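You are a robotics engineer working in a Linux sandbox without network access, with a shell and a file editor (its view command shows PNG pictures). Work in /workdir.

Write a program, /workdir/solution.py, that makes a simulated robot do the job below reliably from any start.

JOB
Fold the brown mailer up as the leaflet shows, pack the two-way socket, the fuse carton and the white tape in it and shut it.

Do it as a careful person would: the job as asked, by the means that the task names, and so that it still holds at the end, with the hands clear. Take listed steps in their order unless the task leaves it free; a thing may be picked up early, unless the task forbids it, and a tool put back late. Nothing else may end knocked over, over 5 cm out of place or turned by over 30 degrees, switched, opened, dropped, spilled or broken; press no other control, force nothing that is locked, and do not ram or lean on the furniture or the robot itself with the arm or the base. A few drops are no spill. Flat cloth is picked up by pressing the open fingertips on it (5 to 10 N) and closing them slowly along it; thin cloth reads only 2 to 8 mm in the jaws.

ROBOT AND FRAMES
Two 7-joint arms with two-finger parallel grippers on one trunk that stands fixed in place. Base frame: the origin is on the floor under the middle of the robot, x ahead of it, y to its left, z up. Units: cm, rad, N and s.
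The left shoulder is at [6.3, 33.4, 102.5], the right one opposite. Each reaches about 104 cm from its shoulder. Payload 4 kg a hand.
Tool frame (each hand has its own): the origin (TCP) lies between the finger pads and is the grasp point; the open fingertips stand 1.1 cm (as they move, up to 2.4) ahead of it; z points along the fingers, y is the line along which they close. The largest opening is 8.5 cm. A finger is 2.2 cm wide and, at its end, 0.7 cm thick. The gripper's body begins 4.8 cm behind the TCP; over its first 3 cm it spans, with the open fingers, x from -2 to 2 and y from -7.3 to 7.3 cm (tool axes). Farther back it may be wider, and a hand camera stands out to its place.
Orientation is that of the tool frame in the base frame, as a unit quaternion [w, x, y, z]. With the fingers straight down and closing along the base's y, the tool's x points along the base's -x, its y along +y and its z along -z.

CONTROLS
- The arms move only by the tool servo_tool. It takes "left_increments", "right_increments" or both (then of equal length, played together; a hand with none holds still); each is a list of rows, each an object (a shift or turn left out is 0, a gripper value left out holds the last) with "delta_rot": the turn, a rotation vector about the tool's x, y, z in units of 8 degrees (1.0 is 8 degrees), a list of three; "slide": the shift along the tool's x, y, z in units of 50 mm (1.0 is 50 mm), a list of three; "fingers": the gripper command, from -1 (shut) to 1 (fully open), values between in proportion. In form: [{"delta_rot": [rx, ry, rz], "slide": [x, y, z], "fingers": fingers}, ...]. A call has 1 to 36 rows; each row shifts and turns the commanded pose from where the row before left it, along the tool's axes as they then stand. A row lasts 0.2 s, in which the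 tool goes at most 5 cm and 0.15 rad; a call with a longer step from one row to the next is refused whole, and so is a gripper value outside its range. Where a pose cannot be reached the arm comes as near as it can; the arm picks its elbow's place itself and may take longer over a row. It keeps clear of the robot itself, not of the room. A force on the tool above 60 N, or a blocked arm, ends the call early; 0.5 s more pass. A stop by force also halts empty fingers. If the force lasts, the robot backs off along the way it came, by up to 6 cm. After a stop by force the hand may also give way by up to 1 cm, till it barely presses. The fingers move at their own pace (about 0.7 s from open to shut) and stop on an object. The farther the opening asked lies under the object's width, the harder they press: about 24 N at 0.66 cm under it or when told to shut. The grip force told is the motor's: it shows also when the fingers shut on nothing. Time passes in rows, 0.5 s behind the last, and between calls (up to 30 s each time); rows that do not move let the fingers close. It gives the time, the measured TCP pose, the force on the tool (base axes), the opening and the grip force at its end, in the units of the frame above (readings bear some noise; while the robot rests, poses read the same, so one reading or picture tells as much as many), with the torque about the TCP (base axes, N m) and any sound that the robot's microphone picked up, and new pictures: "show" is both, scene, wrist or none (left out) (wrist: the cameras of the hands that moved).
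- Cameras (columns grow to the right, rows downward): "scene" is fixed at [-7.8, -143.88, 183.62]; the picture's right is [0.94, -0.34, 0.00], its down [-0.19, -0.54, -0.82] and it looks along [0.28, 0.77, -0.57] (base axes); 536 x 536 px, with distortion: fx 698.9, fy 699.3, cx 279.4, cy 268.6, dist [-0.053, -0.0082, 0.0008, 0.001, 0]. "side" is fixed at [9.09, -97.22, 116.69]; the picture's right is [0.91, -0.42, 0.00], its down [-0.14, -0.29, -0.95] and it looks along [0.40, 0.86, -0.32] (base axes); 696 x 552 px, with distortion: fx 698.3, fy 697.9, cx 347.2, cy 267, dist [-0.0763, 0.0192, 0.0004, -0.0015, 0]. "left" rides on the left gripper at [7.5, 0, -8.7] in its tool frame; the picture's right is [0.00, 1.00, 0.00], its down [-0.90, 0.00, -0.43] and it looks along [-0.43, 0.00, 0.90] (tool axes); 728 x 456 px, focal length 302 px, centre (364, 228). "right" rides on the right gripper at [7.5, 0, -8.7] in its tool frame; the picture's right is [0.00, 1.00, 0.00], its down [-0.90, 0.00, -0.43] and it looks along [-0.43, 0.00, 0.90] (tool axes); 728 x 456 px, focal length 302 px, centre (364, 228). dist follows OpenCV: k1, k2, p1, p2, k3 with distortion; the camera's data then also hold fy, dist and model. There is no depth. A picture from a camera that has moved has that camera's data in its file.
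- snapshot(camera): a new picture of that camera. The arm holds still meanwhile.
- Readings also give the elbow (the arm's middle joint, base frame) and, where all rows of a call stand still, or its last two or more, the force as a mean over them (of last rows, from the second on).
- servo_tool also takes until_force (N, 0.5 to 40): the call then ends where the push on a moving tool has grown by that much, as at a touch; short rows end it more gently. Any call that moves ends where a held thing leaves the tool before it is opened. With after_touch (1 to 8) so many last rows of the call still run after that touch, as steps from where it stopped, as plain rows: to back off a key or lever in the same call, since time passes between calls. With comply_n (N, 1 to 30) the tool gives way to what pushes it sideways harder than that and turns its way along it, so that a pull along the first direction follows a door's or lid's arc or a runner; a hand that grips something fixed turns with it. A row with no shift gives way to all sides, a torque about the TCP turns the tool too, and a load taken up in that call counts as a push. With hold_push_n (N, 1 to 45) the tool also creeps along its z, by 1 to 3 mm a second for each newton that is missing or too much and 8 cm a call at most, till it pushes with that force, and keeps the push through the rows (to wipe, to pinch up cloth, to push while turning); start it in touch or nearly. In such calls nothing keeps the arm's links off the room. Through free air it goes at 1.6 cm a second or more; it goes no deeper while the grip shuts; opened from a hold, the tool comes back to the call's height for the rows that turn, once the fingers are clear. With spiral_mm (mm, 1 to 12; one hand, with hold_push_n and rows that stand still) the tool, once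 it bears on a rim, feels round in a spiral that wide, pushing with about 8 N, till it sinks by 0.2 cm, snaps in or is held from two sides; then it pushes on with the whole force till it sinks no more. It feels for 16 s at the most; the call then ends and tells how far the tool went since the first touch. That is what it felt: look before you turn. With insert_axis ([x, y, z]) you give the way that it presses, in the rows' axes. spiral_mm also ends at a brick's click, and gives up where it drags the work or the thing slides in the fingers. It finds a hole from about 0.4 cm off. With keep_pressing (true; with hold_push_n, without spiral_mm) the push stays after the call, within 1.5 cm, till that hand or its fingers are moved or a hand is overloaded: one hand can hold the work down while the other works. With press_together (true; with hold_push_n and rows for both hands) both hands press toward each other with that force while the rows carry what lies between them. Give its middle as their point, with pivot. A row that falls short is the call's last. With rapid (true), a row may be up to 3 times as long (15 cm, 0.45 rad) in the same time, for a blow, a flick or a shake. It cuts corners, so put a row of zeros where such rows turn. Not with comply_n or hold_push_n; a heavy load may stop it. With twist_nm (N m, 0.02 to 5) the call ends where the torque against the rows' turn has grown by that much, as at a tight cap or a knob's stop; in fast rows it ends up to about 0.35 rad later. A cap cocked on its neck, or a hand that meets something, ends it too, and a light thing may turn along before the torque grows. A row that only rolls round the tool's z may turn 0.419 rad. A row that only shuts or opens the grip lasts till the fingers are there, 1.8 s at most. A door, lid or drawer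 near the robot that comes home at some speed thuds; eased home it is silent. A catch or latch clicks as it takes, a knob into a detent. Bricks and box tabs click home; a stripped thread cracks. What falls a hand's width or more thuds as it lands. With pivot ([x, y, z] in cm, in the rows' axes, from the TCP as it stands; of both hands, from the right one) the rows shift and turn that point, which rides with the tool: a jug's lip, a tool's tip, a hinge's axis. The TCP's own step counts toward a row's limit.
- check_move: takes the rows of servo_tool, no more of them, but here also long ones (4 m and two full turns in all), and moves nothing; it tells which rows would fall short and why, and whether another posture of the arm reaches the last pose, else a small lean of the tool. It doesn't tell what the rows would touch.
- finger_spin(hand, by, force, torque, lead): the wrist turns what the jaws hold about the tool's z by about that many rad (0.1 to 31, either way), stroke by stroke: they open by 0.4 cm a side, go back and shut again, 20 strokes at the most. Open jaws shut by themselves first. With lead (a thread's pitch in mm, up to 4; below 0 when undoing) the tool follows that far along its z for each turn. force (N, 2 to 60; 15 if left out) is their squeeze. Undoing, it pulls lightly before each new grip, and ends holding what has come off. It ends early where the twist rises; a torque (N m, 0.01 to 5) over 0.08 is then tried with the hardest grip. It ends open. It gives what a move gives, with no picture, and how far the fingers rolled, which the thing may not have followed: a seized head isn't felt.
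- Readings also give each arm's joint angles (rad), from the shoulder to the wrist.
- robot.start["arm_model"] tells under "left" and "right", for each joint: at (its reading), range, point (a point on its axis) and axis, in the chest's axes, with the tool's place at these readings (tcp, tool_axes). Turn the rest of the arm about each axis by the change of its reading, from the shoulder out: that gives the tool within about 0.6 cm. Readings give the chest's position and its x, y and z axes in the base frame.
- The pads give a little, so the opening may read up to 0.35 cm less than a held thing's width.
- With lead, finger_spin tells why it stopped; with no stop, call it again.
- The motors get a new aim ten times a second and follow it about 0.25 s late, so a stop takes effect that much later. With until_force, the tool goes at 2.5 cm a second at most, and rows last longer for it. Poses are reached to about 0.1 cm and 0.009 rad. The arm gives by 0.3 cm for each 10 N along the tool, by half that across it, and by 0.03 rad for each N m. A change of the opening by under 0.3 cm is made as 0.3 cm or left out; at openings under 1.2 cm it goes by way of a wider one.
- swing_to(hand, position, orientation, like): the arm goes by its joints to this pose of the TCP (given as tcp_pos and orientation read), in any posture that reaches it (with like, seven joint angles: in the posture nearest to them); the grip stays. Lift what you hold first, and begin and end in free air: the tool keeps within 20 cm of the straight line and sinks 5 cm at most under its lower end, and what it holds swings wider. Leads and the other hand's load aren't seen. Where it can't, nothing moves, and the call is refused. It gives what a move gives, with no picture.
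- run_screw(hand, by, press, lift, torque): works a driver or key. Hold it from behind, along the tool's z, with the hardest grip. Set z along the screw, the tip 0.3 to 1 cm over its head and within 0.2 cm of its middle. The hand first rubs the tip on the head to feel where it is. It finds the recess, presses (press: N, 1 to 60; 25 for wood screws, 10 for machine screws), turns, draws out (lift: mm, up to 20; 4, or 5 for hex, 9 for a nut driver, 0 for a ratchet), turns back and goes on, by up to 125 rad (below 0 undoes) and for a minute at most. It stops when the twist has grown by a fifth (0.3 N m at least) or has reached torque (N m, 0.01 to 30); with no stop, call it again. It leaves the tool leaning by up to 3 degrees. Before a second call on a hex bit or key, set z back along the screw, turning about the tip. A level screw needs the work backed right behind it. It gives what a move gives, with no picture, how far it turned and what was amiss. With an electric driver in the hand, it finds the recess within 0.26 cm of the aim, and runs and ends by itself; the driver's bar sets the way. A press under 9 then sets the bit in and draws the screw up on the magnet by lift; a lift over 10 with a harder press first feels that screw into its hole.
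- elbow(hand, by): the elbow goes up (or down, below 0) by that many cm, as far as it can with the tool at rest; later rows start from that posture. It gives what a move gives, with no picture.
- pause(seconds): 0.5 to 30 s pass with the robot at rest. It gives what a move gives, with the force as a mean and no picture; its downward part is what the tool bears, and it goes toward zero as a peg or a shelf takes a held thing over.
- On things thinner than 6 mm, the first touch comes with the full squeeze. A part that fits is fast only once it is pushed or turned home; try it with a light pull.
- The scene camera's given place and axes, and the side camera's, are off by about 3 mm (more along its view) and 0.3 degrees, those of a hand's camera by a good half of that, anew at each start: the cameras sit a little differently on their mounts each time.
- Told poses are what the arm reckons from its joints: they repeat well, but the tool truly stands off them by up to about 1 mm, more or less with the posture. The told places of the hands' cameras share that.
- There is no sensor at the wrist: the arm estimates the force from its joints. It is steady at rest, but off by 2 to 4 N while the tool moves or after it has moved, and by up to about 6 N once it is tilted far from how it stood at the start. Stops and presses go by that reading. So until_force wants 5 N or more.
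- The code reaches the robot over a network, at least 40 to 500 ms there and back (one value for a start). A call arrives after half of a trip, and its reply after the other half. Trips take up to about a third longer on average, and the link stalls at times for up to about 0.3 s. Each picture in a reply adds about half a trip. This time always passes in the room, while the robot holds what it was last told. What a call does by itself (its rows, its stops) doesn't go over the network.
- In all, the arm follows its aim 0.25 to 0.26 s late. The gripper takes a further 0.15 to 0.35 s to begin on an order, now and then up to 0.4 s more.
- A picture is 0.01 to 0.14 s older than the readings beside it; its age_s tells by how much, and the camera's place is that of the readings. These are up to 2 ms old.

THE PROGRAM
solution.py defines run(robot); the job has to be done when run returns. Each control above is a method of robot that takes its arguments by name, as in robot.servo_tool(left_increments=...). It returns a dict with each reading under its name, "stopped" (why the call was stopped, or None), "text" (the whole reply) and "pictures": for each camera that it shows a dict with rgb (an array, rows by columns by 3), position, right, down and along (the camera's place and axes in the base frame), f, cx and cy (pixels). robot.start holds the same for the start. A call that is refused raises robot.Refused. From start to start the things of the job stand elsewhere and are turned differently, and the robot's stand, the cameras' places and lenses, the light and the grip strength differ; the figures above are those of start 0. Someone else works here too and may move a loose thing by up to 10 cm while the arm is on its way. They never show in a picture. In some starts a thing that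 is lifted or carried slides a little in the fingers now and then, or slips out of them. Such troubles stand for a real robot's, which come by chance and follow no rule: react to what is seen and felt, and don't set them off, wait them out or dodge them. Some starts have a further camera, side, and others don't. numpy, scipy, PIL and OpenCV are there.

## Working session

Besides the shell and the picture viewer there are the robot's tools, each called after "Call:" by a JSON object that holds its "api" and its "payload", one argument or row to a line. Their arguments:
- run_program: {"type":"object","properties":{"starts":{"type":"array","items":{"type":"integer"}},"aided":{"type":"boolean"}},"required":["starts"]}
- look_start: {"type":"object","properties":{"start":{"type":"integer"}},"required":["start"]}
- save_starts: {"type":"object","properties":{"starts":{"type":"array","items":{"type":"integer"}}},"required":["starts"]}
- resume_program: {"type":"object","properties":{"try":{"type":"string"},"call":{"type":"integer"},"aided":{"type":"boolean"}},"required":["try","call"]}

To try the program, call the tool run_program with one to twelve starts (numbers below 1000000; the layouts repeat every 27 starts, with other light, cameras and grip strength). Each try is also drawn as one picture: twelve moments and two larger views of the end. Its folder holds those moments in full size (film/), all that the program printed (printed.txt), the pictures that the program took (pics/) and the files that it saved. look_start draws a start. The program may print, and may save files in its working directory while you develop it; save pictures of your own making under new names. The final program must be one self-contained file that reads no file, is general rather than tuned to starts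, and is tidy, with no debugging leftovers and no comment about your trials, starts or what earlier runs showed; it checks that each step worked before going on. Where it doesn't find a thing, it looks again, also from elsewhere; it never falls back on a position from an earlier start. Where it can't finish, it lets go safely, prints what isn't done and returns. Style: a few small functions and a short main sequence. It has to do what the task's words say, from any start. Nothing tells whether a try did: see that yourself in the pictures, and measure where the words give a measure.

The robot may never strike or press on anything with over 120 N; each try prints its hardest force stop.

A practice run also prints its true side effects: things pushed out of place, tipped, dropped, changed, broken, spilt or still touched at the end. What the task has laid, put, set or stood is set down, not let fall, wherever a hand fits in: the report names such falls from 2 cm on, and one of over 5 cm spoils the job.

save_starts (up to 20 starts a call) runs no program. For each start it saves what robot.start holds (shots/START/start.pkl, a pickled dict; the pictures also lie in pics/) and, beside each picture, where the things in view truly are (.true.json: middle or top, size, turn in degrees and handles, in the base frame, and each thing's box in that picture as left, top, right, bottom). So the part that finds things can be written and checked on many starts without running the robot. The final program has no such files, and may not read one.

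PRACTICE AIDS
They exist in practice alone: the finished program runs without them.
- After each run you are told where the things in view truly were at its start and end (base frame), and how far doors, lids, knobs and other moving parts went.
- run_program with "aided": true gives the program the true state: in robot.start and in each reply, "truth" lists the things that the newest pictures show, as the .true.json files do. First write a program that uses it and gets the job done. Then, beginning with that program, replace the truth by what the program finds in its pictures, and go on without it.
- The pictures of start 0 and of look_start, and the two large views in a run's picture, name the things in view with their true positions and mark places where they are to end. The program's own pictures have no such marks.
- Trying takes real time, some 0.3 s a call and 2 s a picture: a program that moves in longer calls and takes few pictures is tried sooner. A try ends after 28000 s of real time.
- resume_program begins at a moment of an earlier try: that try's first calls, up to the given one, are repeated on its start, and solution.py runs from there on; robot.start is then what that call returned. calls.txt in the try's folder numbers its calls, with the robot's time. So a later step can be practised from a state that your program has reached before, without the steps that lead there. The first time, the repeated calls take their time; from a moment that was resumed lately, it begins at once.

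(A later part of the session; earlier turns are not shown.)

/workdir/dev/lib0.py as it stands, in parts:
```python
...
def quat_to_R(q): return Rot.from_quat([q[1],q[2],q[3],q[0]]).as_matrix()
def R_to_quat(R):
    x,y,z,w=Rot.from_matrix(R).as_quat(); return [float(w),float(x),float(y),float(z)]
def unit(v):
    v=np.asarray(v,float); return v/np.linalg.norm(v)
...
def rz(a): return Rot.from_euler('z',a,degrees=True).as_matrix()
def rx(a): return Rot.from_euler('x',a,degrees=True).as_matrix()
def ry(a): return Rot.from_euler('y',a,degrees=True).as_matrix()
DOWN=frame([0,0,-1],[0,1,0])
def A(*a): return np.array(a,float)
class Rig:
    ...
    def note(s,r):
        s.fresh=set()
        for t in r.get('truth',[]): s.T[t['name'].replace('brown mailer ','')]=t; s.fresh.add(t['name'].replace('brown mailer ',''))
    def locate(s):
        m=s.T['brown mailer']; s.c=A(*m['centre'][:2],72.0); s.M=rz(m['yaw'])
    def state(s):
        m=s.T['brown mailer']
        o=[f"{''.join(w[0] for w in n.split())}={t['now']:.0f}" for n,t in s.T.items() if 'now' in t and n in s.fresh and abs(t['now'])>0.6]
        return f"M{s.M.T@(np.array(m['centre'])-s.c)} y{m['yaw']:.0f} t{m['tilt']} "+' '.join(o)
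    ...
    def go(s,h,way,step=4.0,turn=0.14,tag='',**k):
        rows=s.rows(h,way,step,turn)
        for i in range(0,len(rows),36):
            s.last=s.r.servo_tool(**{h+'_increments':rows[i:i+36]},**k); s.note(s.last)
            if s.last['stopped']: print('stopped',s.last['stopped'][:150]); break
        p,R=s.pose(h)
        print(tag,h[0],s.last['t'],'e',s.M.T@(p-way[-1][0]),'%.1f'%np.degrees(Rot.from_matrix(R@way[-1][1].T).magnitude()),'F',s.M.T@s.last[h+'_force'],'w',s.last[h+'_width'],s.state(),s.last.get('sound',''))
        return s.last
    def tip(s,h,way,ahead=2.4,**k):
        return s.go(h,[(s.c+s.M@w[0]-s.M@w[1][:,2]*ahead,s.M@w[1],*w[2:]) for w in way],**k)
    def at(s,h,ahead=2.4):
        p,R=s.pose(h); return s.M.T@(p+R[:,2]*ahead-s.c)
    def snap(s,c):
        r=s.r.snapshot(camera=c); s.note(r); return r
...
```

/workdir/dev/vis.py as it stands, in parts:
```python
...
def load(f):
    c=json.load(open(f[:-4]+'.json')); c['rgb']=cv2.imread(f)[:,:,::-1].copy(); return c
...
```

Call:
{"api": "run_program", "payload": {
  "starts": [13],
  "aided": true
}}

```text
start 13: the program ran to its end; ended at 55 s after 26 calls; force stops 0; side effects: none; picture: runs/004_start13/film.png
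truly, at the start (base frame, cm): brown mailer middle [53.1, -6.8, 72.2], turned -88.0 degrees; two-way socket middle [58.7, -30.3, 73.3], turned 30.0 degrees; brown mailer inside top [53.5, -6.8, 72.3], turned -88.0 degrees; fuse carton middle [80.9, -22.7, 72.9], turned -116.0 degrees; white tape middle [66.5, 26.6, 72.9], turned -165.0 degrees; brown mailer right wall top middle [53.7, -23.2, 72.2], turned to -0.0 degrees (shut 90.0, open 0.0); brown mailer right inner wall middle [53.8, -26.7, 72.2], turned to -0.0 degrees (shut 90.0, open 0.0); brown mailer right front ear middle [44.9, -19.0, 72.2], turned to -0.0 degrees (shut 90.0, open 0.0); brown mailer right outer wall middle [53.6, -19.8, 72.2], turned to 0.0 degrees (shut 90.0, open 0.0); brown mailer right back ear middle [62.2, -18.5, 72.1], turned to 0.0 degrees (shut 90.0, open 0.0); brown mailer left inner wall middle [52.5, 13.1, 72.2], turned to -0.0 degrees (shut 90.0, open 0.0); brown mailer front wall middle [44.4, -7.1, 72.2], turned to -0.0 degrees (shut 90.0, open 0.0); brown mailer left wall top middle [52.6, 9.7, 72.2], turned to -0.0 degrees (shut 90.0, open 0.0); brown mailer left outer wall middle [52.7, 6.2, 72.2], turned to -0.0 degrees (shut 90.0, open 0.0); brown mailer left front ear middle [44.1, 4.9, 72.2], turned to -0.0 degrees (shut 90.0, open 0.0); brown mailer back wall middle [61.9, -6.5, 72.1], turned to 0.0 degrees (shut 90.0, open 0.0)
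truly, at the end (base frame, cm): brown mailer middle [53.5, -6.8, 72.2], turned -88.0 degrees; two-way socket middle [58.9, -30.4, 73.3], turned 27.0 degrees; brown mailer inside top [53.9, -6.8, 72.3], turned -88.0 degrees; fuse carton middle [80.9, -22.7, 72.9], turned -116.0 degrees; white tape middle [66.5, 26.6, 72.9], turned -165.0 degrees; brown mailer left outer wall middle [53.0, 6.2, 72.2], turned to -0.0 degrees (shut 90.0, open 0.0); brown mailer left wall top middle [52.9, 9.7, 72.2], turned to -0.0 degrees (shut 90.0, open 0.0); brown mailer left inner wall middle [52.8, 13.1, 72.2], turned to -0.0 degrees (shut 90.0, open 0.0); brown mailer front wall middle [44.7, -7.1, 72.2], turned to -0.0 degrees (shut 90.0, open 0.0); brown mailer right front ear middle [45.2, -19.1, 72.2], turned to -0.0 degrees (shut 90.0, open 0.0); brown mailer left back ear middle [61.7, 5.5, 72.2], turned to 0.0 degrees (shut 90.0, open 0.0); brown mailer left front ear middle [44.4, 4.9, 72.2], turned to 0.0 degrees (shut 90.0, open 0.0); brown mailer right outer wall middle [53.9, -19.8, 72.2], turned to 0.0 degrees (shut 90.0, open 0.0); brown mailer back wall middle [62.3, -6.5, 72.1], turned to 0.0 degrees (shut 90.0, open 0.0); brown mailer left lid wing middle [70.6, 4.8, 72.1], turned to 0.0 degrees (shut 90.0, open 0.0); brown mailer right wall top middle [54.0, -23.3, 72.2], turned to -0.0 degrees (shut 90.0, open 0.0)
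truly, parts that move: brown mailer right wall top turns from 90 (shut) to 0 (open) degrees: -0 at the start, -0 to -0 on the way, -0 at the end; brown mailer right inner wall turns from 90 (shut) to 0 (open) degrees: -0 at the start, -0 to -0 on the way, -0 at the end; brown mailer right front ear turns from 90 (shut) to 0 (open) degrees: -0 at the start, -0 to -0 on the way, -0 at the end; brown mailer right outer wall turns from 90 (shut) to 0 (open) degrees: 0 at the start, 0 to 0 on the way, 0 at the end; brown mailer right back ear turns from 90 (shut) to 0 (open) degrees: 0 at the start, 0 to 0 on the way, 0 at the end; brown mailer left inner wall turns from 90 (shut) to 0 (open) degrees: -0 at the start, -0 to -0 on the way, -0 at the end; brown mailer front wall turns from 90 (shut) to 0 (open) degrees: -0 at the start, -0 to -0 on the way, -0 at the end; brown mailer left wall top turns from 90 (shut) to 0 (open) degrees: -0 at the start, -0 to -0 on the way, -0 at the end

[-12.67   2.03   6.6 ] t: 18.5
left_tcp_pos: [54.52, 6.98, 80.75]
left_orientation: [0.158, 0.563, 0.795, -0.163]
left_force: [-1.6, 0.5, 2.4]
left_torque: [0.05, -0.21, -0.26]
left_width: 0.0
left_grip_force: 16.9
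left_joint angles: [-0.346, 1.733, -1.936, 1.7, 1.642, 1.494, 3.065]
left_elbow: [44.68, 48.39, 96.29]
left hand out of reach, approached as far as the arm can: row 22 (row 22: joint 7 at its end (1 is at the shoulder); short by 0.3 cm and 0.017 rad)
right_tcp_pos: [44.97, -34.97, 100.02]
right_orientation: [-0.001, -0.001, 1.0, -0.001]
right_force: [-0.4, 0.9, 1.3]
right_torque: [-0.1, -0.07, -0.04]
right_width: 0.0
right_grip_force: 16.1
right_joint angles: [-0.752, 0.396, -0.97, 1.709, 0.347, 1.223, 2.84]
right_elbow: [16.92, -44.29, 141.48]
left joints allow a turn about the tool's z of: [0.0, -6.109]
chest position: [-0.02, -0.01, 102.49]
chest axes: [[1.0, 0.0, 0.0], [0.0, 1.0, 0.0], [0.0, 0.0, 1.0]]
[-12.66   2.02   6.61] [-1.5, 0.4, 2.2]
[-12.66   2.02   6.61] [-1.5, 0.4, 2.3]
[-12.66   2.02   6.61] [-1.5, 0.5, 2.2]
 r 25.8 e [-0.04  0.06 -0.02] 0.4 F [-1.01 -0.36 -0.9 ] w 0.0 M[0.  0.  0.2] y-88 t0  
stopped stopped in row 10 (right hand): the force on the tool changed by as much as was asked; the commanded pose now lies on the row's line, as far along as 
 r 28.7 e [-0.06  0.06  0.49] 0.3 F [-1.63 -0.74  1.5 ] w 0.0 M[0.  0.  0.2] y-88 t0  
[  5.93 -13.93  -0.01]
 r 29.8 e [ 0.03 -0.01  0.01] 0.3 F [-0.83 -0.77  0.3 ] w 0.0 M[0.  0.  0.2] y-88 t0  
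 r 32.9 e [ 0.06 -0.04 -0.  ] 0.2 F [-0.33 -0.99 -0.1 ] w 0.0 M[0.  0.  0.2] y-88 t0  
 r 34.0 e [-0.03  0.04 -0.01] 0.5 F [-0.38 -2.29  0.9 ] w 0.0 M[0.  0.  0.1] y-88 t0  
 r 35.1 e [-0.04 -0.05  0.07] 0.4 F [-0.8   0.03  1.2 ] w 0.0 M[0.  0.1 0.2] y-88 t0  
 r 36.3 e [ 0.02  0.05 -0.07] 0.5 F [-0.25 -1.49  0.6 ] w 0.0 M[0.01 0.4  0.2 ] y-88 t0  
 r 37.6 e [-0.01  0.06 -0.03] 0.4 F [-0.13 -1.   -0.6 ] w 0.0 M[0.01 0.4  0.2 ] y-88 t0  
 r 39.0 e [ 0.01 -0.1   0.05] 0.4 F [ 0.21  0.39 -0.8 ] w 0.0 M[0.01 0.4  0.2 ] y-88 t0  
 r 40.7 e [0.02 0.06 0.  ] 0.5 F [-0.66 -1.58  0.1 ] w 0.0 M[0.01 0.4  0.2 ] y-88 t0  
 r 42.2 e [ 0.02 -0.03 -0.03] 0.4 F [-1.64 -1.04 -0.5 ] w 0.0 M[0.01 0.4  0.2 ] y-88 t0  
 r 44.0 e [-0.06 -0.04  0.  ] 0.5 F [-0.52 -0.68  0.  ] w 0.0 M[0.01 0.4  0.2 ] y-88 t0  
 r 45.7 e [-0.02  0.05  0.04] 0.3 F [ 0.95 -1.33  0.2 ] w 0.0 M[0.01 0.4  0.2 ] y-88 t0  
 r 48.4 e [-0.01 -0.02  0.01] 0.5 F [-0.21 -0.19  0.3 ] w 0.0 M[0.01 0.4  0.2 ] y-88 t0  
M[0.01 0.4  0.2 ] y-88 t0
```

```bash
cd /workdir; head -5 runs/004_start13/printed.txt; head -8 runs/004_start13/calls.txt; pip list 2>/dev/null | head -50; which gcc g++ cc; python3 - <<'E'
import pickle,numpy as np
for s in range(27):
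    d=pickle.load(open(f'shots/{s}/start.pkl','rb'))
    print(s,d['left_tcp_pos'],np.round(d['left_joint angles'],1),d['right_tcp_pos'],np.round(d['right_joint angles'],1),d['chest position'][2])
E
```

```text
 r 1.4 e [-0.04 -0.04  0.05] 0.2 F [-0.71 -0.28  0.6 ] w 0.0 M[0.  0.  0.2] y-88 t0  
 l 5.0 e [-6.55 -0.56 15.49] 14.8 F [-1.41 -0.15  0.5 ] w 0.0 M[0.  0.  0.2] y-88 t0  
 l 18.5 e [-6.52 -0.1   7.17] 17.3 F [-0.56 -1.58  2.4 ] w 0.0 M[0.  0.  0.2] y-88 t0  
[-12.67   2.03   6.6 ] t: 18.5
left_tcp_pos: [54.52, 6.98, 80.75]
1 1.4 s servo_tool
2 5.0 s servo_tool
3 13.1 s servo_tool
4 18.5 s servo_tool
5 19.8 s servo_tool
6 21.1 s servo_tool
7 22.5 s servo_tool
8 25.8 s servo_tool
0 [37.43, 3.64, 102.6] [ 0.7  0.3 -0.1  1.5  0.   1.3  2.4] [54.31, -52.09, 95.77] [ 0.   0.6  0.7  1.4 -0.4  1.3 -2.4] 102.48
1 [51.8, 35.4, 98.68] [ 0.6  0.6  1.1  1.6 -0.5  1.3 -2.6] [45.19, -8.5, 103.06] [ 0.2  0.4 -0.5  1.4  0.2  1.3  2.4] 102.5
2 [37.57, -2.05, 105.88] [ 0.8  0.4 -0.1  1.3  0.   1.4  2.3] [53.72, -45.99, 100.8] [ 0.3  0.6  0.9  1.4 -0.4  1.4 -2.5] 102.48
3 [50.93, 18.89, 100.74] [-0.2  0.5 -0.8  1.4  0.4  1.3  2.5] [49.92, -33.54, 98.33] [-0.7  0.7 -1.2  1.6  0.6  1.3  2.6] 102.49
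4 [53.44, 9.73, 95.5] [ 0.2  0.6 -0.5  1.3  0.3  1.2  2.5] [49.87, -37.96, 100.8] [ 0.7  0.6  1.4  1.6 -0.6  1.5 -2.4] 102.5
5 [52.37, 28.96, 102.33] [-0.6  0.7 -1.2  1.4  0.6  1.5  2.5] [51.75, -16.45, 100.88] [-0.1  0.5 -0.7  1.4  0.3  1.3  2.5] 102.47
6 [42.99, 16.22, 105.45] [-0.1  0.3 -0.6  1.5  0.2  1.4  2.5] [48.43, -24.59, 105.36] [-0.5  0.6 -1.3  1.4  0.6  1.5  2.4] 102.5
7 [44.5, 11.16, 105.89] [ 0.1  0.4 -0.6  1.4  0.2  1.4  2.4] [51.18, -34.4, 100.67] [ 0.6  0.5  1.1  1.5 -0.5  1.4 -2.7] 102.47
8 [53.27, 10.72, 98.64] [ 0.2  0.6 -0.4  1.3  0.2  1.3  2.5] [49.29, -38.75, 100.99] [ 0.6  0.5  1.1  1.6 -0.5  1.4 -2.5] 102.48
9 [50.71, 19.62, 97.58] [-0.   0.5 -0.5  1.5  0.2  1.2  2.6] [51.63, -16.91, 100.56] [-0.1  0.5 -0.7  1.4  0.4  1.3  2.5] 102.48
10 [52.56, 30.36, 96.66] [-0.6  0.7 -1.1  1.5  0.6  1.3  2.6] [52.14, -15.35, 103.82] [-0.   0.5 -0.7  1.3  0.3  1.4  2.5] 102.47
11 [50.33, 20.55, 104.66] [-0.2  0.5 -0.8  1.4  0.3  1.4  2.6] [48.05, -25.22, 103.68] [-0.6  0.6 -1.3  1.5  0.6  1.5  2.4] 102.5
12 [37.57, 2.1, 103.08] [ 0.5  0.4 -0.4  1.5  0.2  1.3  2.2] [51.71, -35.48, 97.68] [ 0.7  0.7  1.3  1.6 -0.7  1.4 -2.5] 102.5
13 [50.6, 19.81, 104.89] [-0.1  0.5 -0.7  1.4  0.3  1.4  2.6] [48.23, -25.11, 101.03] [-0.4  0.5 -0.9  1.6  0.4  1.3  2.6] 102.49
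14 [51.26, 18.0, 103.56] [-0.3  0.6 -1.1  1.3  0.6  1.5  2.4] [51.85, -25.06, 102.83] [-0.4  0.6 -1.   1.4  0.5  1.4  2.5] 102.48
15 [48.73, 24.09, 104.64] [-0.2  0.4 -0.7  1.5  0.2  1.4  2.7] [57.49, -25.07, 96.8] [-0.4  0.8 -1.   1.3  0.6  1.4  2.5] 102.49
16 [53.78, 32.31, 96.73] [ 0.5  0.5  0.8  1.5 -0.4  1.2 -2.8] [50.94, -19.02, 102.9] [-0.2  0.5 -0.9  1.4  0.4  1.4  2.5] 102.48
17 [53.24, 10.97, 95.18] [ 0.1  0.6 -0.5  1.4  0.3  1.2  2.5] [50.74, -36.72, 97.68] [ 0.7  0.7  1.3  1.6 -0.6  1.4 -2.4] 102.49
18 [51.01, 18.78, 98.41] [-0.2  0.6 -0.8  1.5  0.4  1.3  2.5] [57.44, -25.13, 96.28] [-0.3  0.8 -1.   1.3  0.6  1.4  2.5] 102.49
19 [50.1, 37.7, 102.56] [ 0.6  0.5  1.2  1.5 -0.5  1.4 -2.6] [53.41, -9.82, 98.28] [ 0.1  0.6 -0.6  1.3  0.3  1.3  2.4] 102.48
20 [50.01, 21.33, 99.16] [-0.3  0.6 -0.9  1.5  0.5  1.3  2.5] [48.27, -25.04, 100.29] [-0.6  0.6 -1.3  1.6  0.6  1.4  2.4] 102.48
21 [48.94, 23.62, 104.37] [-0.2  0.4 -0.6  1.5  0.2  1.4  2.7] [49.01, -23.49, 104.82] [-0.5  0.6 -1.3  1.4  0.6  1.5  2.4] 102.48
22 [52.86, 12.44, 101.75] [ 0.1  0.6 -0.6  1.3  0.3  1.4  2.5] [52.51, -42.14, 100.6] [ 0.4  0.5  1.   1.5 -0.5  1.4 -2.5] 102.47
23 [50.12, 21.04, 101.72] [-0.2  0.5 -0.7  1.5  0.3  1.3  2.6] [48.65, -24.16, 105.22] [-0.5  0.6 -1.3  1.4  0.6  1.5  2.4] 102.49
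24 [53.34, 10.37, 97.87] [ 0.2  0.6 -0.5  1.3  0.3  1.3  2.5] [54.05, -31.89, 100.51] [-0.6  0.7 -1.1  1.4  0.6  1.4  2.6] 102.5
25 [50.87, 19.08, 99.13] [-0.2  0.5 -0.8  1.5  0.4  1.3  2.5] [50.12, -20.86, 104.97] [-0.3  0.5 -0.9  1.4  0.4  1.4  2.5] 102.49
26 [53.36, 10.38, 97.26] [ 0.2  0.6 -0.5  1.3  0.3  1.3  2.5] [51.48, -43.79, 103.89] [ 0.4  0.5  1.1  1.4 -0.4  1.5 -2.5] 102.48which: no gcc in (/usr/local/sbin:/usr/local/bin:/usr/sbin:/usr/bin:/sbin:/bin)
which: no g++ in (/usr/local/sbin:/usr/local/bin:/usr/sbin:/usr/bin:/sbin:/bin)
which: no cc in (/usr/local/sbin:/usr/local/bin:/usr/sbin:/usr/bin:/sbin:/bin)
```

View /workdir/runs/004_start13/film.png

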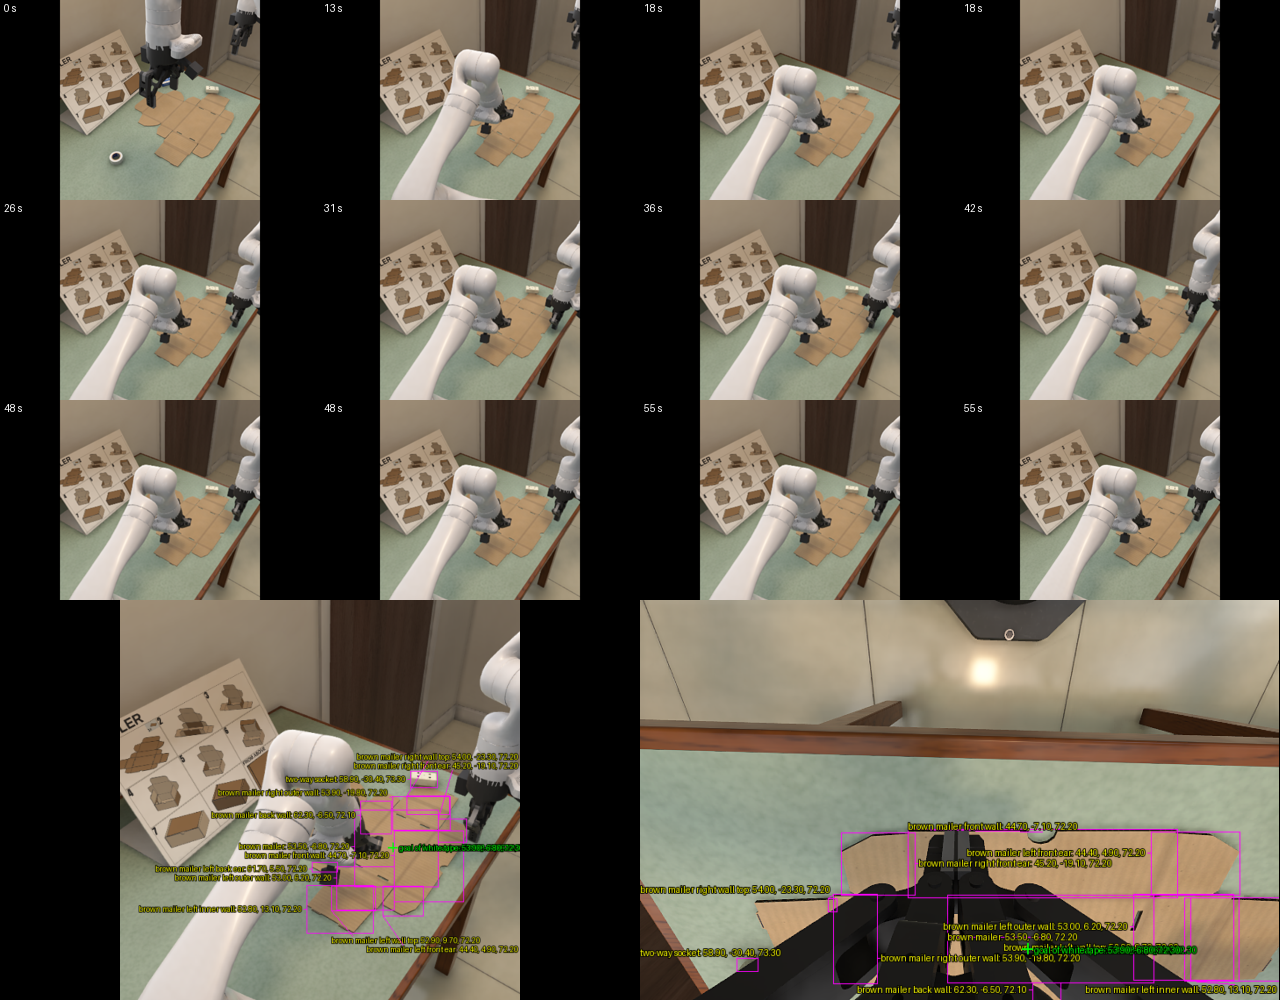

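```bash
cd /workdir; cat >> dev/lib0.py <<'E'

class Kin:
    def __init__(s,start,h):
        m=start['arm_model'][h]; s.h=h
        s.at=np.array(m['at']); s.lim=np.array(m['range']); s.pt=np.array(m['point'])+np.array(start['chest position'])
        s.ax=np.array([unit(a) for a in m['axis']]); s.p0=np.array(m['tcp'])+np.array(start['chest position'])
        s.R0=quat_to_R(start[h+'_orientation'])
    def fk(s,q):
        R=np.eye(3); t=np.zeros(3); P=[]; X=[]
        Rs=Rot.from_rotvec(s.ax*(np.asarray(q)-s.at)[:,None]).as_matrix()
        for p,a,r in zip(s.pt,s.ax,Rs):
            P.append(R@p+t); X.append(R@a); t=t+R@(p-r@p); R=R@r
        return R@s.p0+t,R@s.R0,np.array(P),np.array(X)
    def ik(s,p,R,q,iters=80,rest=None):
        q=np.array(q,float)
        for i in range(iters):
            a,B,P,X=s.fk(q)
            e=np.r_[(p-a)/30,Rot.from_matrix(R@B.T).as_rotvec()]
            J=np.vstack([np.cross(X,a-P).T/30,X.T]); Ji=J.T@np.linalg.inv(J@J.T+1e-3*np.eye(6))
            d=Ji@e
            if rest is not None and i<iters-10: d+=(np.eye(7)-Ji@J)@((rest-q)*A(0,1,1,0,.3,.5,0))*0.3
            elif np.linalg.norm(e)<1e-4: break
            q=np.clip(q+d*min(1,0.4/np.abs(d).max()),s.lim[:,0],s.lim[:,1])
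        return q,np.linalg.norm(e)
    def best(s,p,R):
        out=[]
        rest=A(0,.5,0,1.5,0,1,0)
        az=-np.arctan2(p[1]-s.pt[0][1],p[0]-s.pt[0][0])
        for j7 in (-2,0,2):
            q,e=s.ik(p,R,A(az,.6,0,1.5,0,1.1,j7),rest=rest)
            if e<0.01: out.append((-min(np.min(q-s.lim[:,0]),np.min(s.lim[:,1]-q),0.6)+0.01*np.abs(q[2]),q))
        return min(out,key=lambda o:o[0])[1] if out else None
def swing(g,h,tip,R,ahead=2.4):
    R=g.M@R; p=g.c+g.M@tip-R[:,2]*ahead
    q=Kin(g.r.start,h).best(p,R)
    g.last=g.r.swing_to(hand=h,position=p.tolist(),orientation=R_to_quat(R),like=q.tolist()); g.note(g.last)
    print('swing',h[0],g.last['t'],q,np.array(g.last[h+'_joint angles']))
E
cat > dev/t2.py <<'E'
def run(robot):
    g=Rig(robot); g.locate()
    g.go('right',[(A(45,-35,100),DOWN,0)])
    RL=ry(-25)@rz(-90)@D
    swing(g,'left',A(-12,2,22),RL)
    g.tip('left',[(A(-6,2,2),RL,0)])
    g.tip('left',[(A(-6,2,-0.5),RL,0)],until_force=12,step=0.3)
    print(g.at('left'))
    for i in range(3):
        g.last=robot.servo_tool(left_increments=[{}]*2); print(g.at('left'),g.last['left_force'])
    RR=rz(180)@D
    RR=D
    g.tip('right',[(A(6,-14,15),RR,0),(A(6,-14,1.5),RR,0)])
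    g.tip('right',[(A(6,-14,-0.5),RR,0)],until_force=6,step=0.2)
    z=g.at('right')[2]; print(g.at('right'))
    g.tip('right',[(A(6,-14,z+0.2),RR,0)])
    g.snap('right')
    for v in (-13.1,-12.9,-12.7):
        g.tip('right',[(A(6,v,z+0.2),RR,0)],step=0.3)
    for a in (5,10,20,30,45,60):
        a=np.radians(a); r=5.95
        g.tip('right',[(A(6,-5.65-1.1-r*np.cos(a),z+0.2+r*np.sin(a)),RR,0)],step=0.4)
    g.snap('side')
    g.tip('right',[(A(6,-14,5),RR,0)],step=1)
    g.snap('side')
    g.last=robot.pause(seconds=5); g.note(g.last); print(g.state())
E
cat dev/lib0.py dev/t2.py > solution.py; python3 - <<'E'
import sys,pickle; sys.path.insert(0,'dev')
from lib0 import *
d=pickle.load(open('shots/13/start.pkl','rb'))
k=Kin(d,'left'); print(k.fk([-0.346, 1.733, -1.936, 1.7, 1.642, 1.494, 3.065])[0])
M=rz(-88)
for a in range(0,360,45):
    print(a,k.best(A(53,0,80),M@ry(-25)@rz(a)@D),Kin(d,'right').best(A(53,-10,80),M@ry(25)@rz(a)@D))
E
```

```text
[54.52  6.97 80.77]
0 [ 0.37  0.8  -0.04  1.63 -0.65  0.62 -3.05] [ 0.14  0.77 -0.1   1.71 -0.6   0.67 -2.84]
45 [ 0.33  0.8  -0.11  1.63 -0.58  0.6   2.38] [ 0.14  0.77 -0.1   1.71 -0.6   0.67 -2.06]
90 [ 0.33  0.8  -0.11  1.63 -0.58  0.6   1.6 ] [ 0.14  0.77 -0.1   1.71 -0.6   0.67 -1.27]
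135 [ 0.33  0.8  -0.11  1.63 -0.58  0.6   0.81] [ 0.14  0.77 -0.1   1.71 -0.6   0.67 -0.48]
180 [ 0.33  0.8  -0.11  1.63 -0.58  0.6   0.03] [ 0.14  0.77 -0.1   1.71 -0.6   0.67  0.3 ]
225 [ 0.33  0.8  -0.11  1.63 -0.58  0.6  -0.76] [ 0.14  0.77 -0.1   1.71 -0.6   0.67  1.09]
270 [ 0.33  0.8  -0.11  1.63 -0.58  0.6  -1.54] [ 0.14  0.77 -0.1   1.71 -0.6   0.67  1.87]
315 [ 0.33  0.8  -0.11  1.63 -0.58  0.6  -2.33] [ 0.14  0.77 -0.1   1.71 -0.6   0.67  2.66]
```

Call:
{"api": "run_program", "payload": {
  "starts": [13],
  "aided": true
}}

```text
start 13: the program ran to its end; ended at 54 s after 24 calls; force stops 0; side effects: order box is still touched; picture: runs/005_start13/film.png
truly, at the start (base frame, cm): brown mailer middle [53.1, -6.8, 72.2], turned -88.0 degrees; two-way socket middle [58.7, -30.3, 73.3], turned 30.0 degrees; brown mailer inside top [53.5, -6.8, 72.3], turned -88.0 degrees; fuse carton middle [80.9, -22.7, 72.9], turned -116.0 degrees; white tape middle [66.5, 26.6, 72.9], turned -165.0 degrees; brown mailer right wall top middle [53.7, -23.2, 72.2], turned to -0.0 degrees (shut 90.0, open 0.0); brown mailer right inner wall middle [53.8, -26.7, 72.2], turned to -0.0 degrees (shut 90.0, open 0.0); brown mailer right front ear middle [44.9, -19.0, 72.2], turned to -0.0 degrees (shut 90.0, open 0.0); brown mailer right outer wall middle [53.6, -19.8, 72.2], turned to 0.0 degrees (shut 90.0, open 0.0); brown mailer right back ear middle [62.2, -18.5, 72.1], turned to 0.0 degrees (shut 90.0, open 0.0); brown mailer left inner wall middle [52.5, 13.1, 72.2], turned to -0.0 degrees (shut 90.0, open 0.0); brown mailer front wall middle [44.4, -7.1, 72.2], turned to -0.0 degrees (shut 90.0, open 0.0); brown mailer left wall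 top middle [52.6, 9.7, 72.2], turned to -0.0 degrees (shut 90.0, open 0.0); brown mailer left outer wall middle [52.7, 6.2, 72.2], turned to -0.0 degrees (shut 90.0, open 0.0); brown mailer left front ear middle [44.1, 4.9, 72.2], turned to -0.0 degrees (shut 90.0, open 0.0); brown mailer back wall middle [61.9, -6.5, 72.1], turned to 0.0 degrees (shut 90.0, open 0.0)
truly, at the end (base frame, cm): brown mailer middle [53.5, -6.8, 72.2], turned -88.0 degrees; two-way socket middle [58.9, -30.4, 73.3], turned 27.0 degrees; brown mailer inside top [53.9, -6.8, 72.3], turned -88.0 degrees; fuse carton middle [80.9, -22.7, 72.9], turned -116.0 degrees; white tape middle [66.5, 26.6, 72.9], turned -165.0 degrees; brown mailer left outer wall middle [53.0, 6.2, 72.2], turned to 0.0 degrees (shut 90.0, open 0.0); brown mailer left back ear middle [61.7, 5.5, 72.2], turned to 0.0 degrees (shut 90.0, open 0.0); brown mailer left wall top middle [52.9, 9.7, 72.2], turned to -0.0 degrees (shut 90.0, open 0.0); brown mailer back wall middle [62.3, -6.5, 72.1], turned to 0.0 degrees (shut 90.0, open 0.0); brown mailer right front ear middle [45.2, -19.0, 72.2], turned to 0.0 degrees (shut 90.0, open 0.0); brown mailer front wall middle [44.7, -7.0, 72.2], turned to -0.0 degrees (shut 90.0, open 0.0); brown mailer left front ear middle [44.4, 4.9, 72.2], turned to 0.0 degrees (shut 90.0, open 0.0); brown mailer left inner wall middle [52.8, 13.1, 72.2], turned to -0.0 degrees (shut 90.0, open 0.0); brown mailer left lid wing middle [70.6, 4.8, 72.2], turned to 0.0 degrees (shut 90.0, open 0.0); brown mailer lid middle [70.9, -6.2, 72.1], turned to -0.0 degrees (shut 90.0, open 0.0); brown mailer right outer wall middle [53.9, -19.8, 72.2], turned to 0.0 degrees (shut 90.0, open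 0.0)
truly, parts that move: brown mailer right wall top turns from 90 (shut) to 0 (open) degrees: -0 at the start, -0 to -0 on the way, -0 at the end; brown mailer right inner wall turns from 90 (shut) to 0 (open) degrees: -0 at the start, -0 to -0 on the way, -0 at the end; brown mailer right front ear turns from 90 (shut) to 0 (open) degrees: -0 at the start, -0 to -0 on the way, 0 at the end; brown mailer right outer wall turns from 90 (shut) to 0 (open) degrees: 0 at the start, 0 to 0 on the way, 0 at the end; brown mailer right back ear turns from 90 (shut) to 0 (open) degrees: 0 at the start, 0 to 0 on the way, 0 at the end; brown mailer left inner wall turns from 90 (shut) to 0 (open) degrees: -0 at the start, -0 to -0 on the way, -0 at the end; brown mailer front wall turns from 90 (shut) to 0 (open) degrees: -0 at the start, -0 to -0 on the way, -0 at the end; brown mailer left wall top turns from 90 (shut) to 0 (open) degrees: -0 at the start, -0 to -0 on the way, -0 at the end
 r 1.4 e [-0.02 -0.03  0.06] 0.2 F [-0.9  -0.07  0.7 ] w 0.0 M[0.  0.  0.2] y-88 t0  
swing l 14.8 [ 0.22  0.55 -0.08  1.48 -0.44  1.01 -1.67] [ 0.24  0.55 -0.05  1.49 -0.47  1.01 -1.65]
 l 16.9 e [ 0.01  0.12 -0.01] 0.2 F [ 0.58 -0.62  1.1 ] w 0.0 M[0.  0.  0.2] y-88 t0  
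stopped stopped in row 8 (left hand): the force on the tool changed by as much as was asked; the commanded pose now lies on the row's line, as far along as th
 l 19.5 e [-0.08  0.04  1.26] 0.3 F [-1.42 -0.65  2.3 ] w 0.0 M[0.  0.  0.1] y-88 t0  
[-6.09  2.05  0.76]
[-6.07  2.03  0.76] [-0.4, 1.1, 2.2]
[-6.07  2.03  0.76] [-0.3, 1.1, 2.2]
[-6.07  2.03  0.76] [-0.3, 1.1, 2.3]
 r 26.7 e [-0.03 -0.06 -0.04] 0.2 F [-1.07 -1.86  0.2 ] w 0.0 M[0.  0.  0.1] y-88 t0  
stopped stopped in row 9 (right hand): the force on the tool changed by as much as was asked; the commanded pose now lies on the row's line, as far along as t
 r 29.5 e [-0.05  0.07  0.5 ] 0.2 F [-0.72 -0.68  2.3 ] w 0.0 M[0.  0.  0.1] y-88 t0  
[  5.95 -13.92   0.  ]
 r 30.7 e [0.04 0.   0.01] 0.3 F [-0.83 -0.77  0.3 ] w 0.0 M[0.  0.  0.1] y-88 t0  
 r 32.9 e [ 0.01  0.01 -0.03] 0.1 F [-1.12 -0.56  1.  ] w 0.0 M[0.  0.  0.1] y-88 t0  
 r 34.1 e [-0.01  0.01  0.02] 0.1 F [-0.98 -2.37  1.  ] w 0.0 M[0.  0.1 0.2] y-88 t0  
 r 35.4 e [ 0.04  0.   -0.03] 0.4 F [-0.24 -1.09 -0.8 ] w 0.0 M[0.01 0.3  0.2 ] y-88 t0  
 r 36.8 e [-0.04  0.05  0.  ] 0.5 F [-0.33 -0.89  1.1 ] w 0.0 M[0.01 0.4  0.2 ] y-88 t0  
 r 38.1 e [-0.01 -0.06  0.02] 0.5 F [-0.3   0.11 -1.2 ] w 0.0 M[0.01 0.4  0.2 ] y-88 t0  
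 r 39.7 e [0.02 0.08 0.03] 0.1 F [ 0.48 -0.52 -0.8 ] w 0.0 M[0.01 0.4  0.2 ] y-88 t0  
 r 41.2 e [ 0.04 -0.06 -0.03] 0.1 F [-0.02 -0.6  -0.8 ] w 0.0 M[0.01 0.4  0.2 ] y-88 t0  
 r 43.2 e [-0.01  0.   -0.06] 0.4 F [-0.84 -1.07 -1.2 ] w 0.0 M[0.01 0.4  0.2 ] y-88 t0  
 r 44.9 e [-0.04  0.04  0.05] 0.1 F [-0.42 -0.49 -0.4 ] w 0.0 M[0.01 0.4  0.2 ] y-88 t0  
 r 47.5 e [ 0.07 -0.05  0.01] 0.3 F [-0.22 -0.49  0.2 ] w 0.0 M[0.01 0.4  0.2 ] y-88 t0  
M[0.01 0.4  0.2 ] y-88 t0
```

```bash
cd /workdir; cat > dev/t2.py <<'E'
def run(robot):
    g=Rig(robot); g.locate()
    g.go('right',[(A(45,-35,100),DOWN,0)])
    RL=ry(-25)@rz(-90)@D
    swing(g,'left',A(-12,2,22),RL)
    g.tip('left',[(A(-6,2,2),RL,0)])
    g.tip('left',[(A(-6,2,0.3),RL,0)],step=0.5)
    print(g.at('left'))
    for i in range(2):
        g.last=robot.servo_tool(left_increments=[{}]*2); print(g.at('left'),g.last['left_force'])
    RR=D
    g.tip('right',[(A(6,-14,15),RR,0),(A(6,-14,1.5),RR,0)])
    z=0
    g.tip('right',[(A(6,-14,z+0.1),RR,0)])
    print(g.at('left'),g.last['left_force'])
    g.snap('right')
    for v in (-13.1,-12.9,-12.7):
        g.tip('right',[(A(6,v,z+0.1),RR,0)],step=0.3)
    for a in (5,10,20,30,45,60):
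        a=np.radians(a); r=5.95
        g.tip('right',[(A(6,-5.65-1.1-r*np.cos(a),z+0.1+r*np.sin(a)),RR,0)],step=0.4)
    g.snap('side')
    g.tip('right',[(A(6,-14,5),RR,0)],step=1)
    g.snap('side')
    g.last=robot.pause(seconds=5); g.note(g.last); print(g.state())
    print(g.at('left'),g.last['left_force'])
E
cat dev/lib0.py dev/t2.py > solution.py
```

```text
(no output)
```

Call:
{"api": "run_program", "payload": {
  "starts": [13],
  "aided": true
}}

```text
start 13: the program ran to its end; ended at 49 s after 22 calls; force stops 0; side effects: order box is still touched; picture: runs/006_start13/film.png
truly, at the start (base frame, cm): brown mailer middle [53.1, -6.8, 72.2], turned -88.0 degrees; two-way socket middle [58.7, -30.3, 73.3], turned 30.0 degrees; brown mailer inside top [53.5, -6.8, 72.3], turned -88.0 degrees; fuse carton middle [80.9, -22.7, 72.9], turned -116.0 degrees; white tape middle [66.5, 26.6, 72.9], turned -165.0 degrees; brown mailer right wall top middle [53.7, -23.2, 72.2], turned to -0.0 degrees (shut 90.0, open 0.0); brown mailer right inner wall middle [53.8, -26.7, 72.2], turned to -0.0 degrees (shut 90.0, open 0.0); brown mailer right front ear middle [44.9, -19.0, 72.2], turned to -0.0 degrees (shut 90.0, open 0.0); brown mailer right outer wall middle [53.6, -19.8, 72.2], turned to 0.0 degrees (shut 90.0, open 0.0); brown mailer right back ear middle [62.2, -18.5, 72.1], turned to 0.0 degrees (shut 90.0, open 0.0); brown mailer left inner wall middle [52.5, 13.1, 72.2], turned to -0.0 degrees (shut 90.0, open 0.0); brown mailer front wall middle [44.4, -7.1, 72.2], turned to -0.0 degrees (shut 90.0, open 0.0); brown mailer left wall top middle [52.6, 9.7, 72.2], turned to -0.0 degrees (shut 90.0, open 0.0); brown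 mailer left outer wall middle [52.7, 6.2, 72.2], turned to -0.0 degrees (shut 90.0, open 0.0); brown mailer left front ear middle [44.1, 4.9, 72.2], turned to -0.0 degrees (shut 90.0, open 0.0); brown mailer back wall middle [61.9, -6.5, 72.1], turned to 0.0 degrees (shut 90.0, open 0.0)
truly, at the end (base frame, cm): brown mailer middle [53.4, -6.8, 72.1], turned -87.0 degrees; two-way socket middle [59.2, -30.3, 73.3], turned 25.0 degrees; brown mailer inside top [53.8, -6.7, 72.3], turned -87.0 degrees; fuse carton middle [80.9, -22.7, 72.9], turned -116.0 degrees; white tape middle [66.5, 26.6, 72.9], turned -165.0 degrees; brown mailer left outer wall middle [52.7, 6.2, 72.1], turned to 0.0 degrees (shut 90.0, open 0.0); brown mailer left back ear middle [61.4, 5.7, 72.2], turned to 0.0 degrees (shut 90.0, open 0.0); brown mailer left wall top middle [52.6, 9.7, 72.2], turned to -0.0 degrees (shut 90.0, open 0.0); brown mailer back wall middle [62.2, -6.3, 72.1], turned to 0.0 degrees (shut 90.0, open 0.0); brown mailer front wall middle [44.6, -7.2, 72.2], turned to 1.2 degrees (shut 90.0, open 0.0); brown mailer right front ear middle [45.4, -19.2, 72.2], turned to 0.0 degrees (shut 90.0, open 0.0); brown mailer left front ear middle [44.1, 4.8, 72.2], turned to 0.0 degrees (shut 90.0, open 0.0); brown mailer left inner wall middle [52.4, 13.1, 72.2], turned to -0.0 degrees (shut 90.0, open 0.0); brown mailer left lid wing middle [70.3, 5.1, 72.2], turned to 0.0 degrees (shut 90.0, open 0.0); brown mailer lid middle [70.8, -5.9, 72.2], turned to -0.0 degrees (shut 90.0, open 0.0); brown mailer right outer wall middle [54.1, -19.8, 72.2], turned to 0.0 degrees (shut 90.0, open 0.0)
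truly, parts that move: brown mailer right wall top turns from 90 (shut) to 0 (open) degrees: -0 at the start, -0 to -0 on the way, 0 at the end; brown mailer right inner wall turns from 90 (shut) to 0 (open) degrees: -0 at the start, -0 to -0 on the way, -0 at the end; brown mailer right front ear turns from 90 (shut) to 0 (open) degrees: -0 at the start, -0 to -0 on the way, 0 at the end; brown mailer right outer wall turns from 90 (shut) to 0 (open) degrees: 0 at the start, 0 to 0 on the way, 0 at the end; brown mailer right back ear turns from 90 (shut) to 0 (open) degrees: 0 at the start, 0 to 0 on the way, 0 at the end; brown mailer left inner wall turns from 90 (shut) to 0 (open) degrees: -0 at the start, -0 to -0 on the way, -0 at the end; brown mailer front wall turns from 90 (shut) to 0 (open) degrees: -0 at the start, -0 to 1.3 on the way, 1.2 at the end; brown mailer left wall top turns from 90 (shut) to 0 (open) degrees: -0 at the start, -0 to -0 on the way, -0 at the end
 r 1.4 e [-0.04 -0.04  0.05] 0.2 F [-0.71 -0.28  0.6 ] w 0.0 M[0.  0.  0.2] y-88 t0  
swing l 14.8 [ 0.22  0.55 -0.08  1.48 -0.44  1.01 -1.67] [ 0.24  0.55 -0.04  1.49 -0.47  1.01 -1.65]
 l 16.9 e [ 0.02 -0.01 -0.08] 0.4 F [ 0.68 -0.62  1.3 ] w 0.0 M[0.  0.  0.2] y-88 t0  
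 l 18.7 e [ 0.02 -0.    0.44] 0.5 F [-2.18 -2.13  8.4 ] w 0.0 M[0.  0.  0.1] y-88 t0  
[-5.98  2.    0.74]
[-5.99  1.99  0.75] [-1.7, 1.1, 8.8]
[-5.99  1.99  0.75] [-1.7, 1.1, 8.8]
 r 24.7 e [-0.07  0.1   0.  ] 0.4 F [-0.23 -0.89 -0.2 ] w 0.0 M[0.  0.  0.1] y-88 t0  
 r 25.8 e [ 0.03  0.03 -0.04] 0.3 F [-0.34 -1.19 -0.7 ] w 0.0 M[0.  0.  0.1] y-88 t0  
[-5.99  1.99  0.75] [-1.8, 1.3, 8.9]
 r 28.1 e [0.01 0.04 0.02] 0.4 F [-1.16 -1.66  0.9 ] w 0.0 M[0.  0.  0.1] y-88 t0  
 r 29.2 e [ 0.   -0.06  0.04] 0.2 F [-0.37 -2.09  0.7 ] w 0.0 M[0.  0.1 0.1] y-88 t0  
 r 30.4 e [ 0.09 -0.07 -0.07] 0.4 F [ 0.41 -2.72  0.3 ] w 0.0 M[0.01 0.2  0.1 ] y-88 t0  
 r 31.9 e [-0.05  0.15  0.03] 0.5 F [-0.73 -0.78  0.1 ] w 0.0 M[0.01 0.3  0.1 ] y-87 t0 fw=1 
 r 33.2 e [-0.01 -0.05 -0.02] 0.4 F [ 0.26 -1.11 -1.5 ] w 0.0 M[0.01 0.3  0.1 ] y-87 t0 fw=1 
 r 34.8 e [-0.01 -0.05 -0.02] 0.4 F [-0.72 -0.58 -0.1 ] w 0.0 M[0.01 0.3  0.1 ] y-87 t0 fw=1 
 r 36.3 e [0.03 0.01 0.04] 0.4 F [-0.04 -1.2  -0.3 ] w 0.0 M[0.01 0.3  0.1 ] y-87 t0 fw=1 
 r 38.1 e [-0.07  0.01  0.02] 0.2 F [-0.2   0.01 -0.9 ] w 0.0 M[0.01 0.3  0.1 ] y-87 t0 fw=1 
 r 39.9 e [ 0.08 -0.   -0.02] 0.3 F [ 0.89 -0.23  0.6 ] w 0.0 M[0.01 0.3  0.1 ] y-87 t0 fw=1 
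 r 42.5 e [-0.07  0.02  0.07] 0.3 F [-0.8  -0.07  0.2 ] w 0.0 M[0.01 0.3  0.1 ] y-87 t0 fw=1 
M[0.01 0.3  0.1 ] y-87 t0 fw=1
[-6.01  2.13  0.76] [0.3, 0.9, 8.4]
```

```bash
cd /workdir; cat > dev/t2.py <<'E'
def run(robot):
    g=Rig(robot); g.locate()
    g.go('right',[(A(45,-35,100),DOWN,0)])
    RL=rx(-20)@rz(180)@D
    swing(g,'left',A(0,5,22),RL,1.1)
    g.tip('left',[(A(0,3,2),RL,8.5)],1.1)
    g.tip('left',[(A(0,3,-0.15),RL,8.5)],1.1,step=0.5)
    print(g.at('left',1.1))
    RR=rx(0)@D
    U=3
    g.tip('right',[(A(U,-16,15),RR,0),(A(U,-14,1.5),RR,0)])
    z=-0.05
    g.tip('right',[(A(U,-14,z+0.1),RR,0)])
    g.snap('left')
    for v in (-13.0,-12.8,-12.6):
        g.tip('right',[(A(U,v,z+0.1),RR,0)],step=0.3)
    for a in (3,6,10,20,30,45,60):
        a=np.radians(a); r=5.85
        g.tip('right',[(A(U,-5.65-1.1-r*np.cos(a),z+0.1+r*np.sin(a)),RR,0)],step=0.4)
    g.snap('side')
    g.tip('right',[(A(U,-14,5),RR,0)],step=1)
    g.snap('side')
    g.last=robot.pause(seconds=5); g.note(g.last); print(g.state())
    print(g.at('left',1.1),g.last['left_force'])
E
cat dev/lib0.py dev/t2.py > solution.py
```

```text
(no output)
```

Call:
{"api": "run_program", "payload": {
  "starts": [13],
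  "aided": true
}}

```text
start 13: the program crashed; ended at 2 s after 1 calls; force stops 0; side effects: none; picture: runs/007_start13/film.png
truly, at the start (base frame, cm): brown mailer middle [53.1, -6.8, 72.2], turned -88.0 degrees; two-way socket middle [58.7, -30.3, 73.3], turned 30.0 degrees; brown mailer inside top [53.5, -6.8, 72.3], turned -88.0 degrees; fuse carton middle [80.9, -22.7, 72.9], turned -116.0 degrees; white tape middle [66.5, 26.6, 72.9], turned -165.0 degrees; brown mailer right wall top middle [53.7, -23.2, 72.2], turned to -0.0 degrees (shut 90.0, open 0.0); brown mailer right inner wall middle [53.8, -26.7, 72.2], turned to -0.0 degrees (shut 90.0, open 0.0); brown mailer right front ear middle [44.9, -19.0, 72.2], turned to -0.0 degrees (shut 90.0, open 0.0); brown mailer right outer wall middle [53.6, -19.8, 72.2], turned to 0.0 degrees (shut 90.0, open 0.0); brown mailer right back ear middle [62.2, -18.5, 72.1], turned to 0.0 degrees (shut 90.0, open 0.0); brown mailer left inner wall middle [52.5, 13.1, 72.2], turned to -0.0 degrees (shut 90.0, open 0.0); brown mailer front wall middle [44.4, -7.1, 72.2], turned to -0.0 degrees (shut 90.0, open 0.0); brown mailer left wall top middle [52.6, 9.7, 72.2], turned to -0.0 degrees (shut 90.0, open 0.0); brown mailer left outer wall middle [52.7, 6.2, 72.2], turned to -0.0 degrees (shut 90.0, open 0.0); brown mailer left front ear middle [44.1, 4.9, 72.2], turned to -0.0 degrees (shut 90.0, open 0.0); brown mailer back wall middle [61.9, -6.5, 72.1], turned to 0.0 degrees (shut 90.0, open 0.0)
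truly, at the end (base frame, cm): brown mailer middle [53.1, -6.8, 72.2], turned -88.0 degrees; two-way socket middle [58.7, -30.3, 73.3], turned 30.0 degrees; brown mailer inside top [53.5, -6.8, 72.3], turned -88.0 degrees; fuse carton middle [80.9, -22.7, 72.9], turned -116.0 degrees; white tape middle [66.5, 26.6, 72.9], turned -165.0 degrees; brown mailer right inner wall middle [53.8, -26.7, 72.2], turned to -0.0 degrees (shut 90.0, open 0.0); brown mailer right wall top middle [53.7, -23.2, 72.2], turned to -0.0 degrees (shut 90.0, open 0.0); brown mailer right front ear middle [44.9, -19.0, 72.2], turned to -0.0 degrees (shut 90.0, open 0.0); brown mailer right outer wall middle [53.6, -19.8, 72.2], turned to 0.0 degrees (shut 90.0, open 0.0); brown mailer left inner wall middle [52.5, 13.1, 72.2], turned to -0.0 degrees (shut 90.0, open 0.0); brown mailer left wall top middle [52.6, 9.7, 72.2], turned to -0.0 degrees (shut 90.0, open 0.0); brown mailer left outer wall middle [52.7, 6.2, 72.2], turned to -0.0 degrees (shut 90.0, open 0.0); brown mailer left front ear middle [44.1, 4.9, 72.2], turned to -0.0 degrees (shut 90.0, open 0.0); brown mailer right back ear middle [62.2, -18.5, 72.1], turned to 0.0 degrees (shut 90.0, open 0.0); brown mailer left back ear middle [61.4, 5.5, 72.1], turned to 0.0 degrees (shut 90.0, open 0.0); brown mailer front wall middle [44.4, -7.1, 72.2], turned to -0.0 degrees (shut 90.0, open 0.0)
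truly, parts that move: brown mailer right wall top turns from 90 (shut) to 0 (open) degrees: -0 at the start, -0 to -0 on the way, -0 at the end; brown mailer right inner wall turns from 90 (shut) to 0 (open) degrees: -0 at the start, -0 to -0 on the way, -0 at the end; brown mailer right front ear turns from 90 (shut) to 0 (open) degrees: -0 at the start, -0 to -0 on the way, -0 at the end; brown mailer right outer wall turns from 90 (shut) to 0 (open) degrees: 0 at the start, 0 to 0 on the way, 0 at the end; brown mailer right back ear turns from 90 (shut) to 0 (open) degrees: 0 at the start, 0 to 0 on the way, 0 at the end; brown mailer left inner wall turns from 90 (shut) to 0 (open) degrees: -0 at the start, -0 to -0 on the way, -0 at the end; brown mailer front wall turns from 90 (shut) to 0 (open) degrees: -0 at the start, -0 to -0 on the way, -0 at the end; brown mailer left wall top turns from 90 (shut) to 0 (open) degrees: -0 at the start, -0 to -0 on the way, -0 at the end
 r 1.4 e [-0.02 -0.03  0.06] 0.2 F [-0.9  -0.07  0.7 ] w 0.0 M[0.  0.  0.2] y-88 t0  
Traceback (most recent call last):
  File "solution.py", line 99, in run
    swing(g,'left',A(0,5,22),RL,1.1)
    ~~~~~^^^^^^^^^^^^^^^^^^^^^^^^^^^
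  File "solution.py", line 93, in swing
    g.last=g.r.swing_to(hand=h,position=p.tolist(),orientation=R_to_quat(R),like=q.tolist()); g.note(g.last)
                                                                                 ^^^^^^^^
AttributeError: 'NoneType' object has no attribute 'tolist'
```

```bash
cd /workdir; sed -i 's/RL=rx(-20)@rz(180)@D/RL=ry(-25)@rz(-90)@D/; s/A(0,5,22),RL/A(-8,0,22),RL/; s/A(0,3,2),RL/A(-2,0,2),RL/; s/A(0,3,-0.15),RL/A(-2,0,0.1),RL/' dev/t2.py; cat dev/lib0.py dev/t2.py > solution.py
```

```text
(no output)
```

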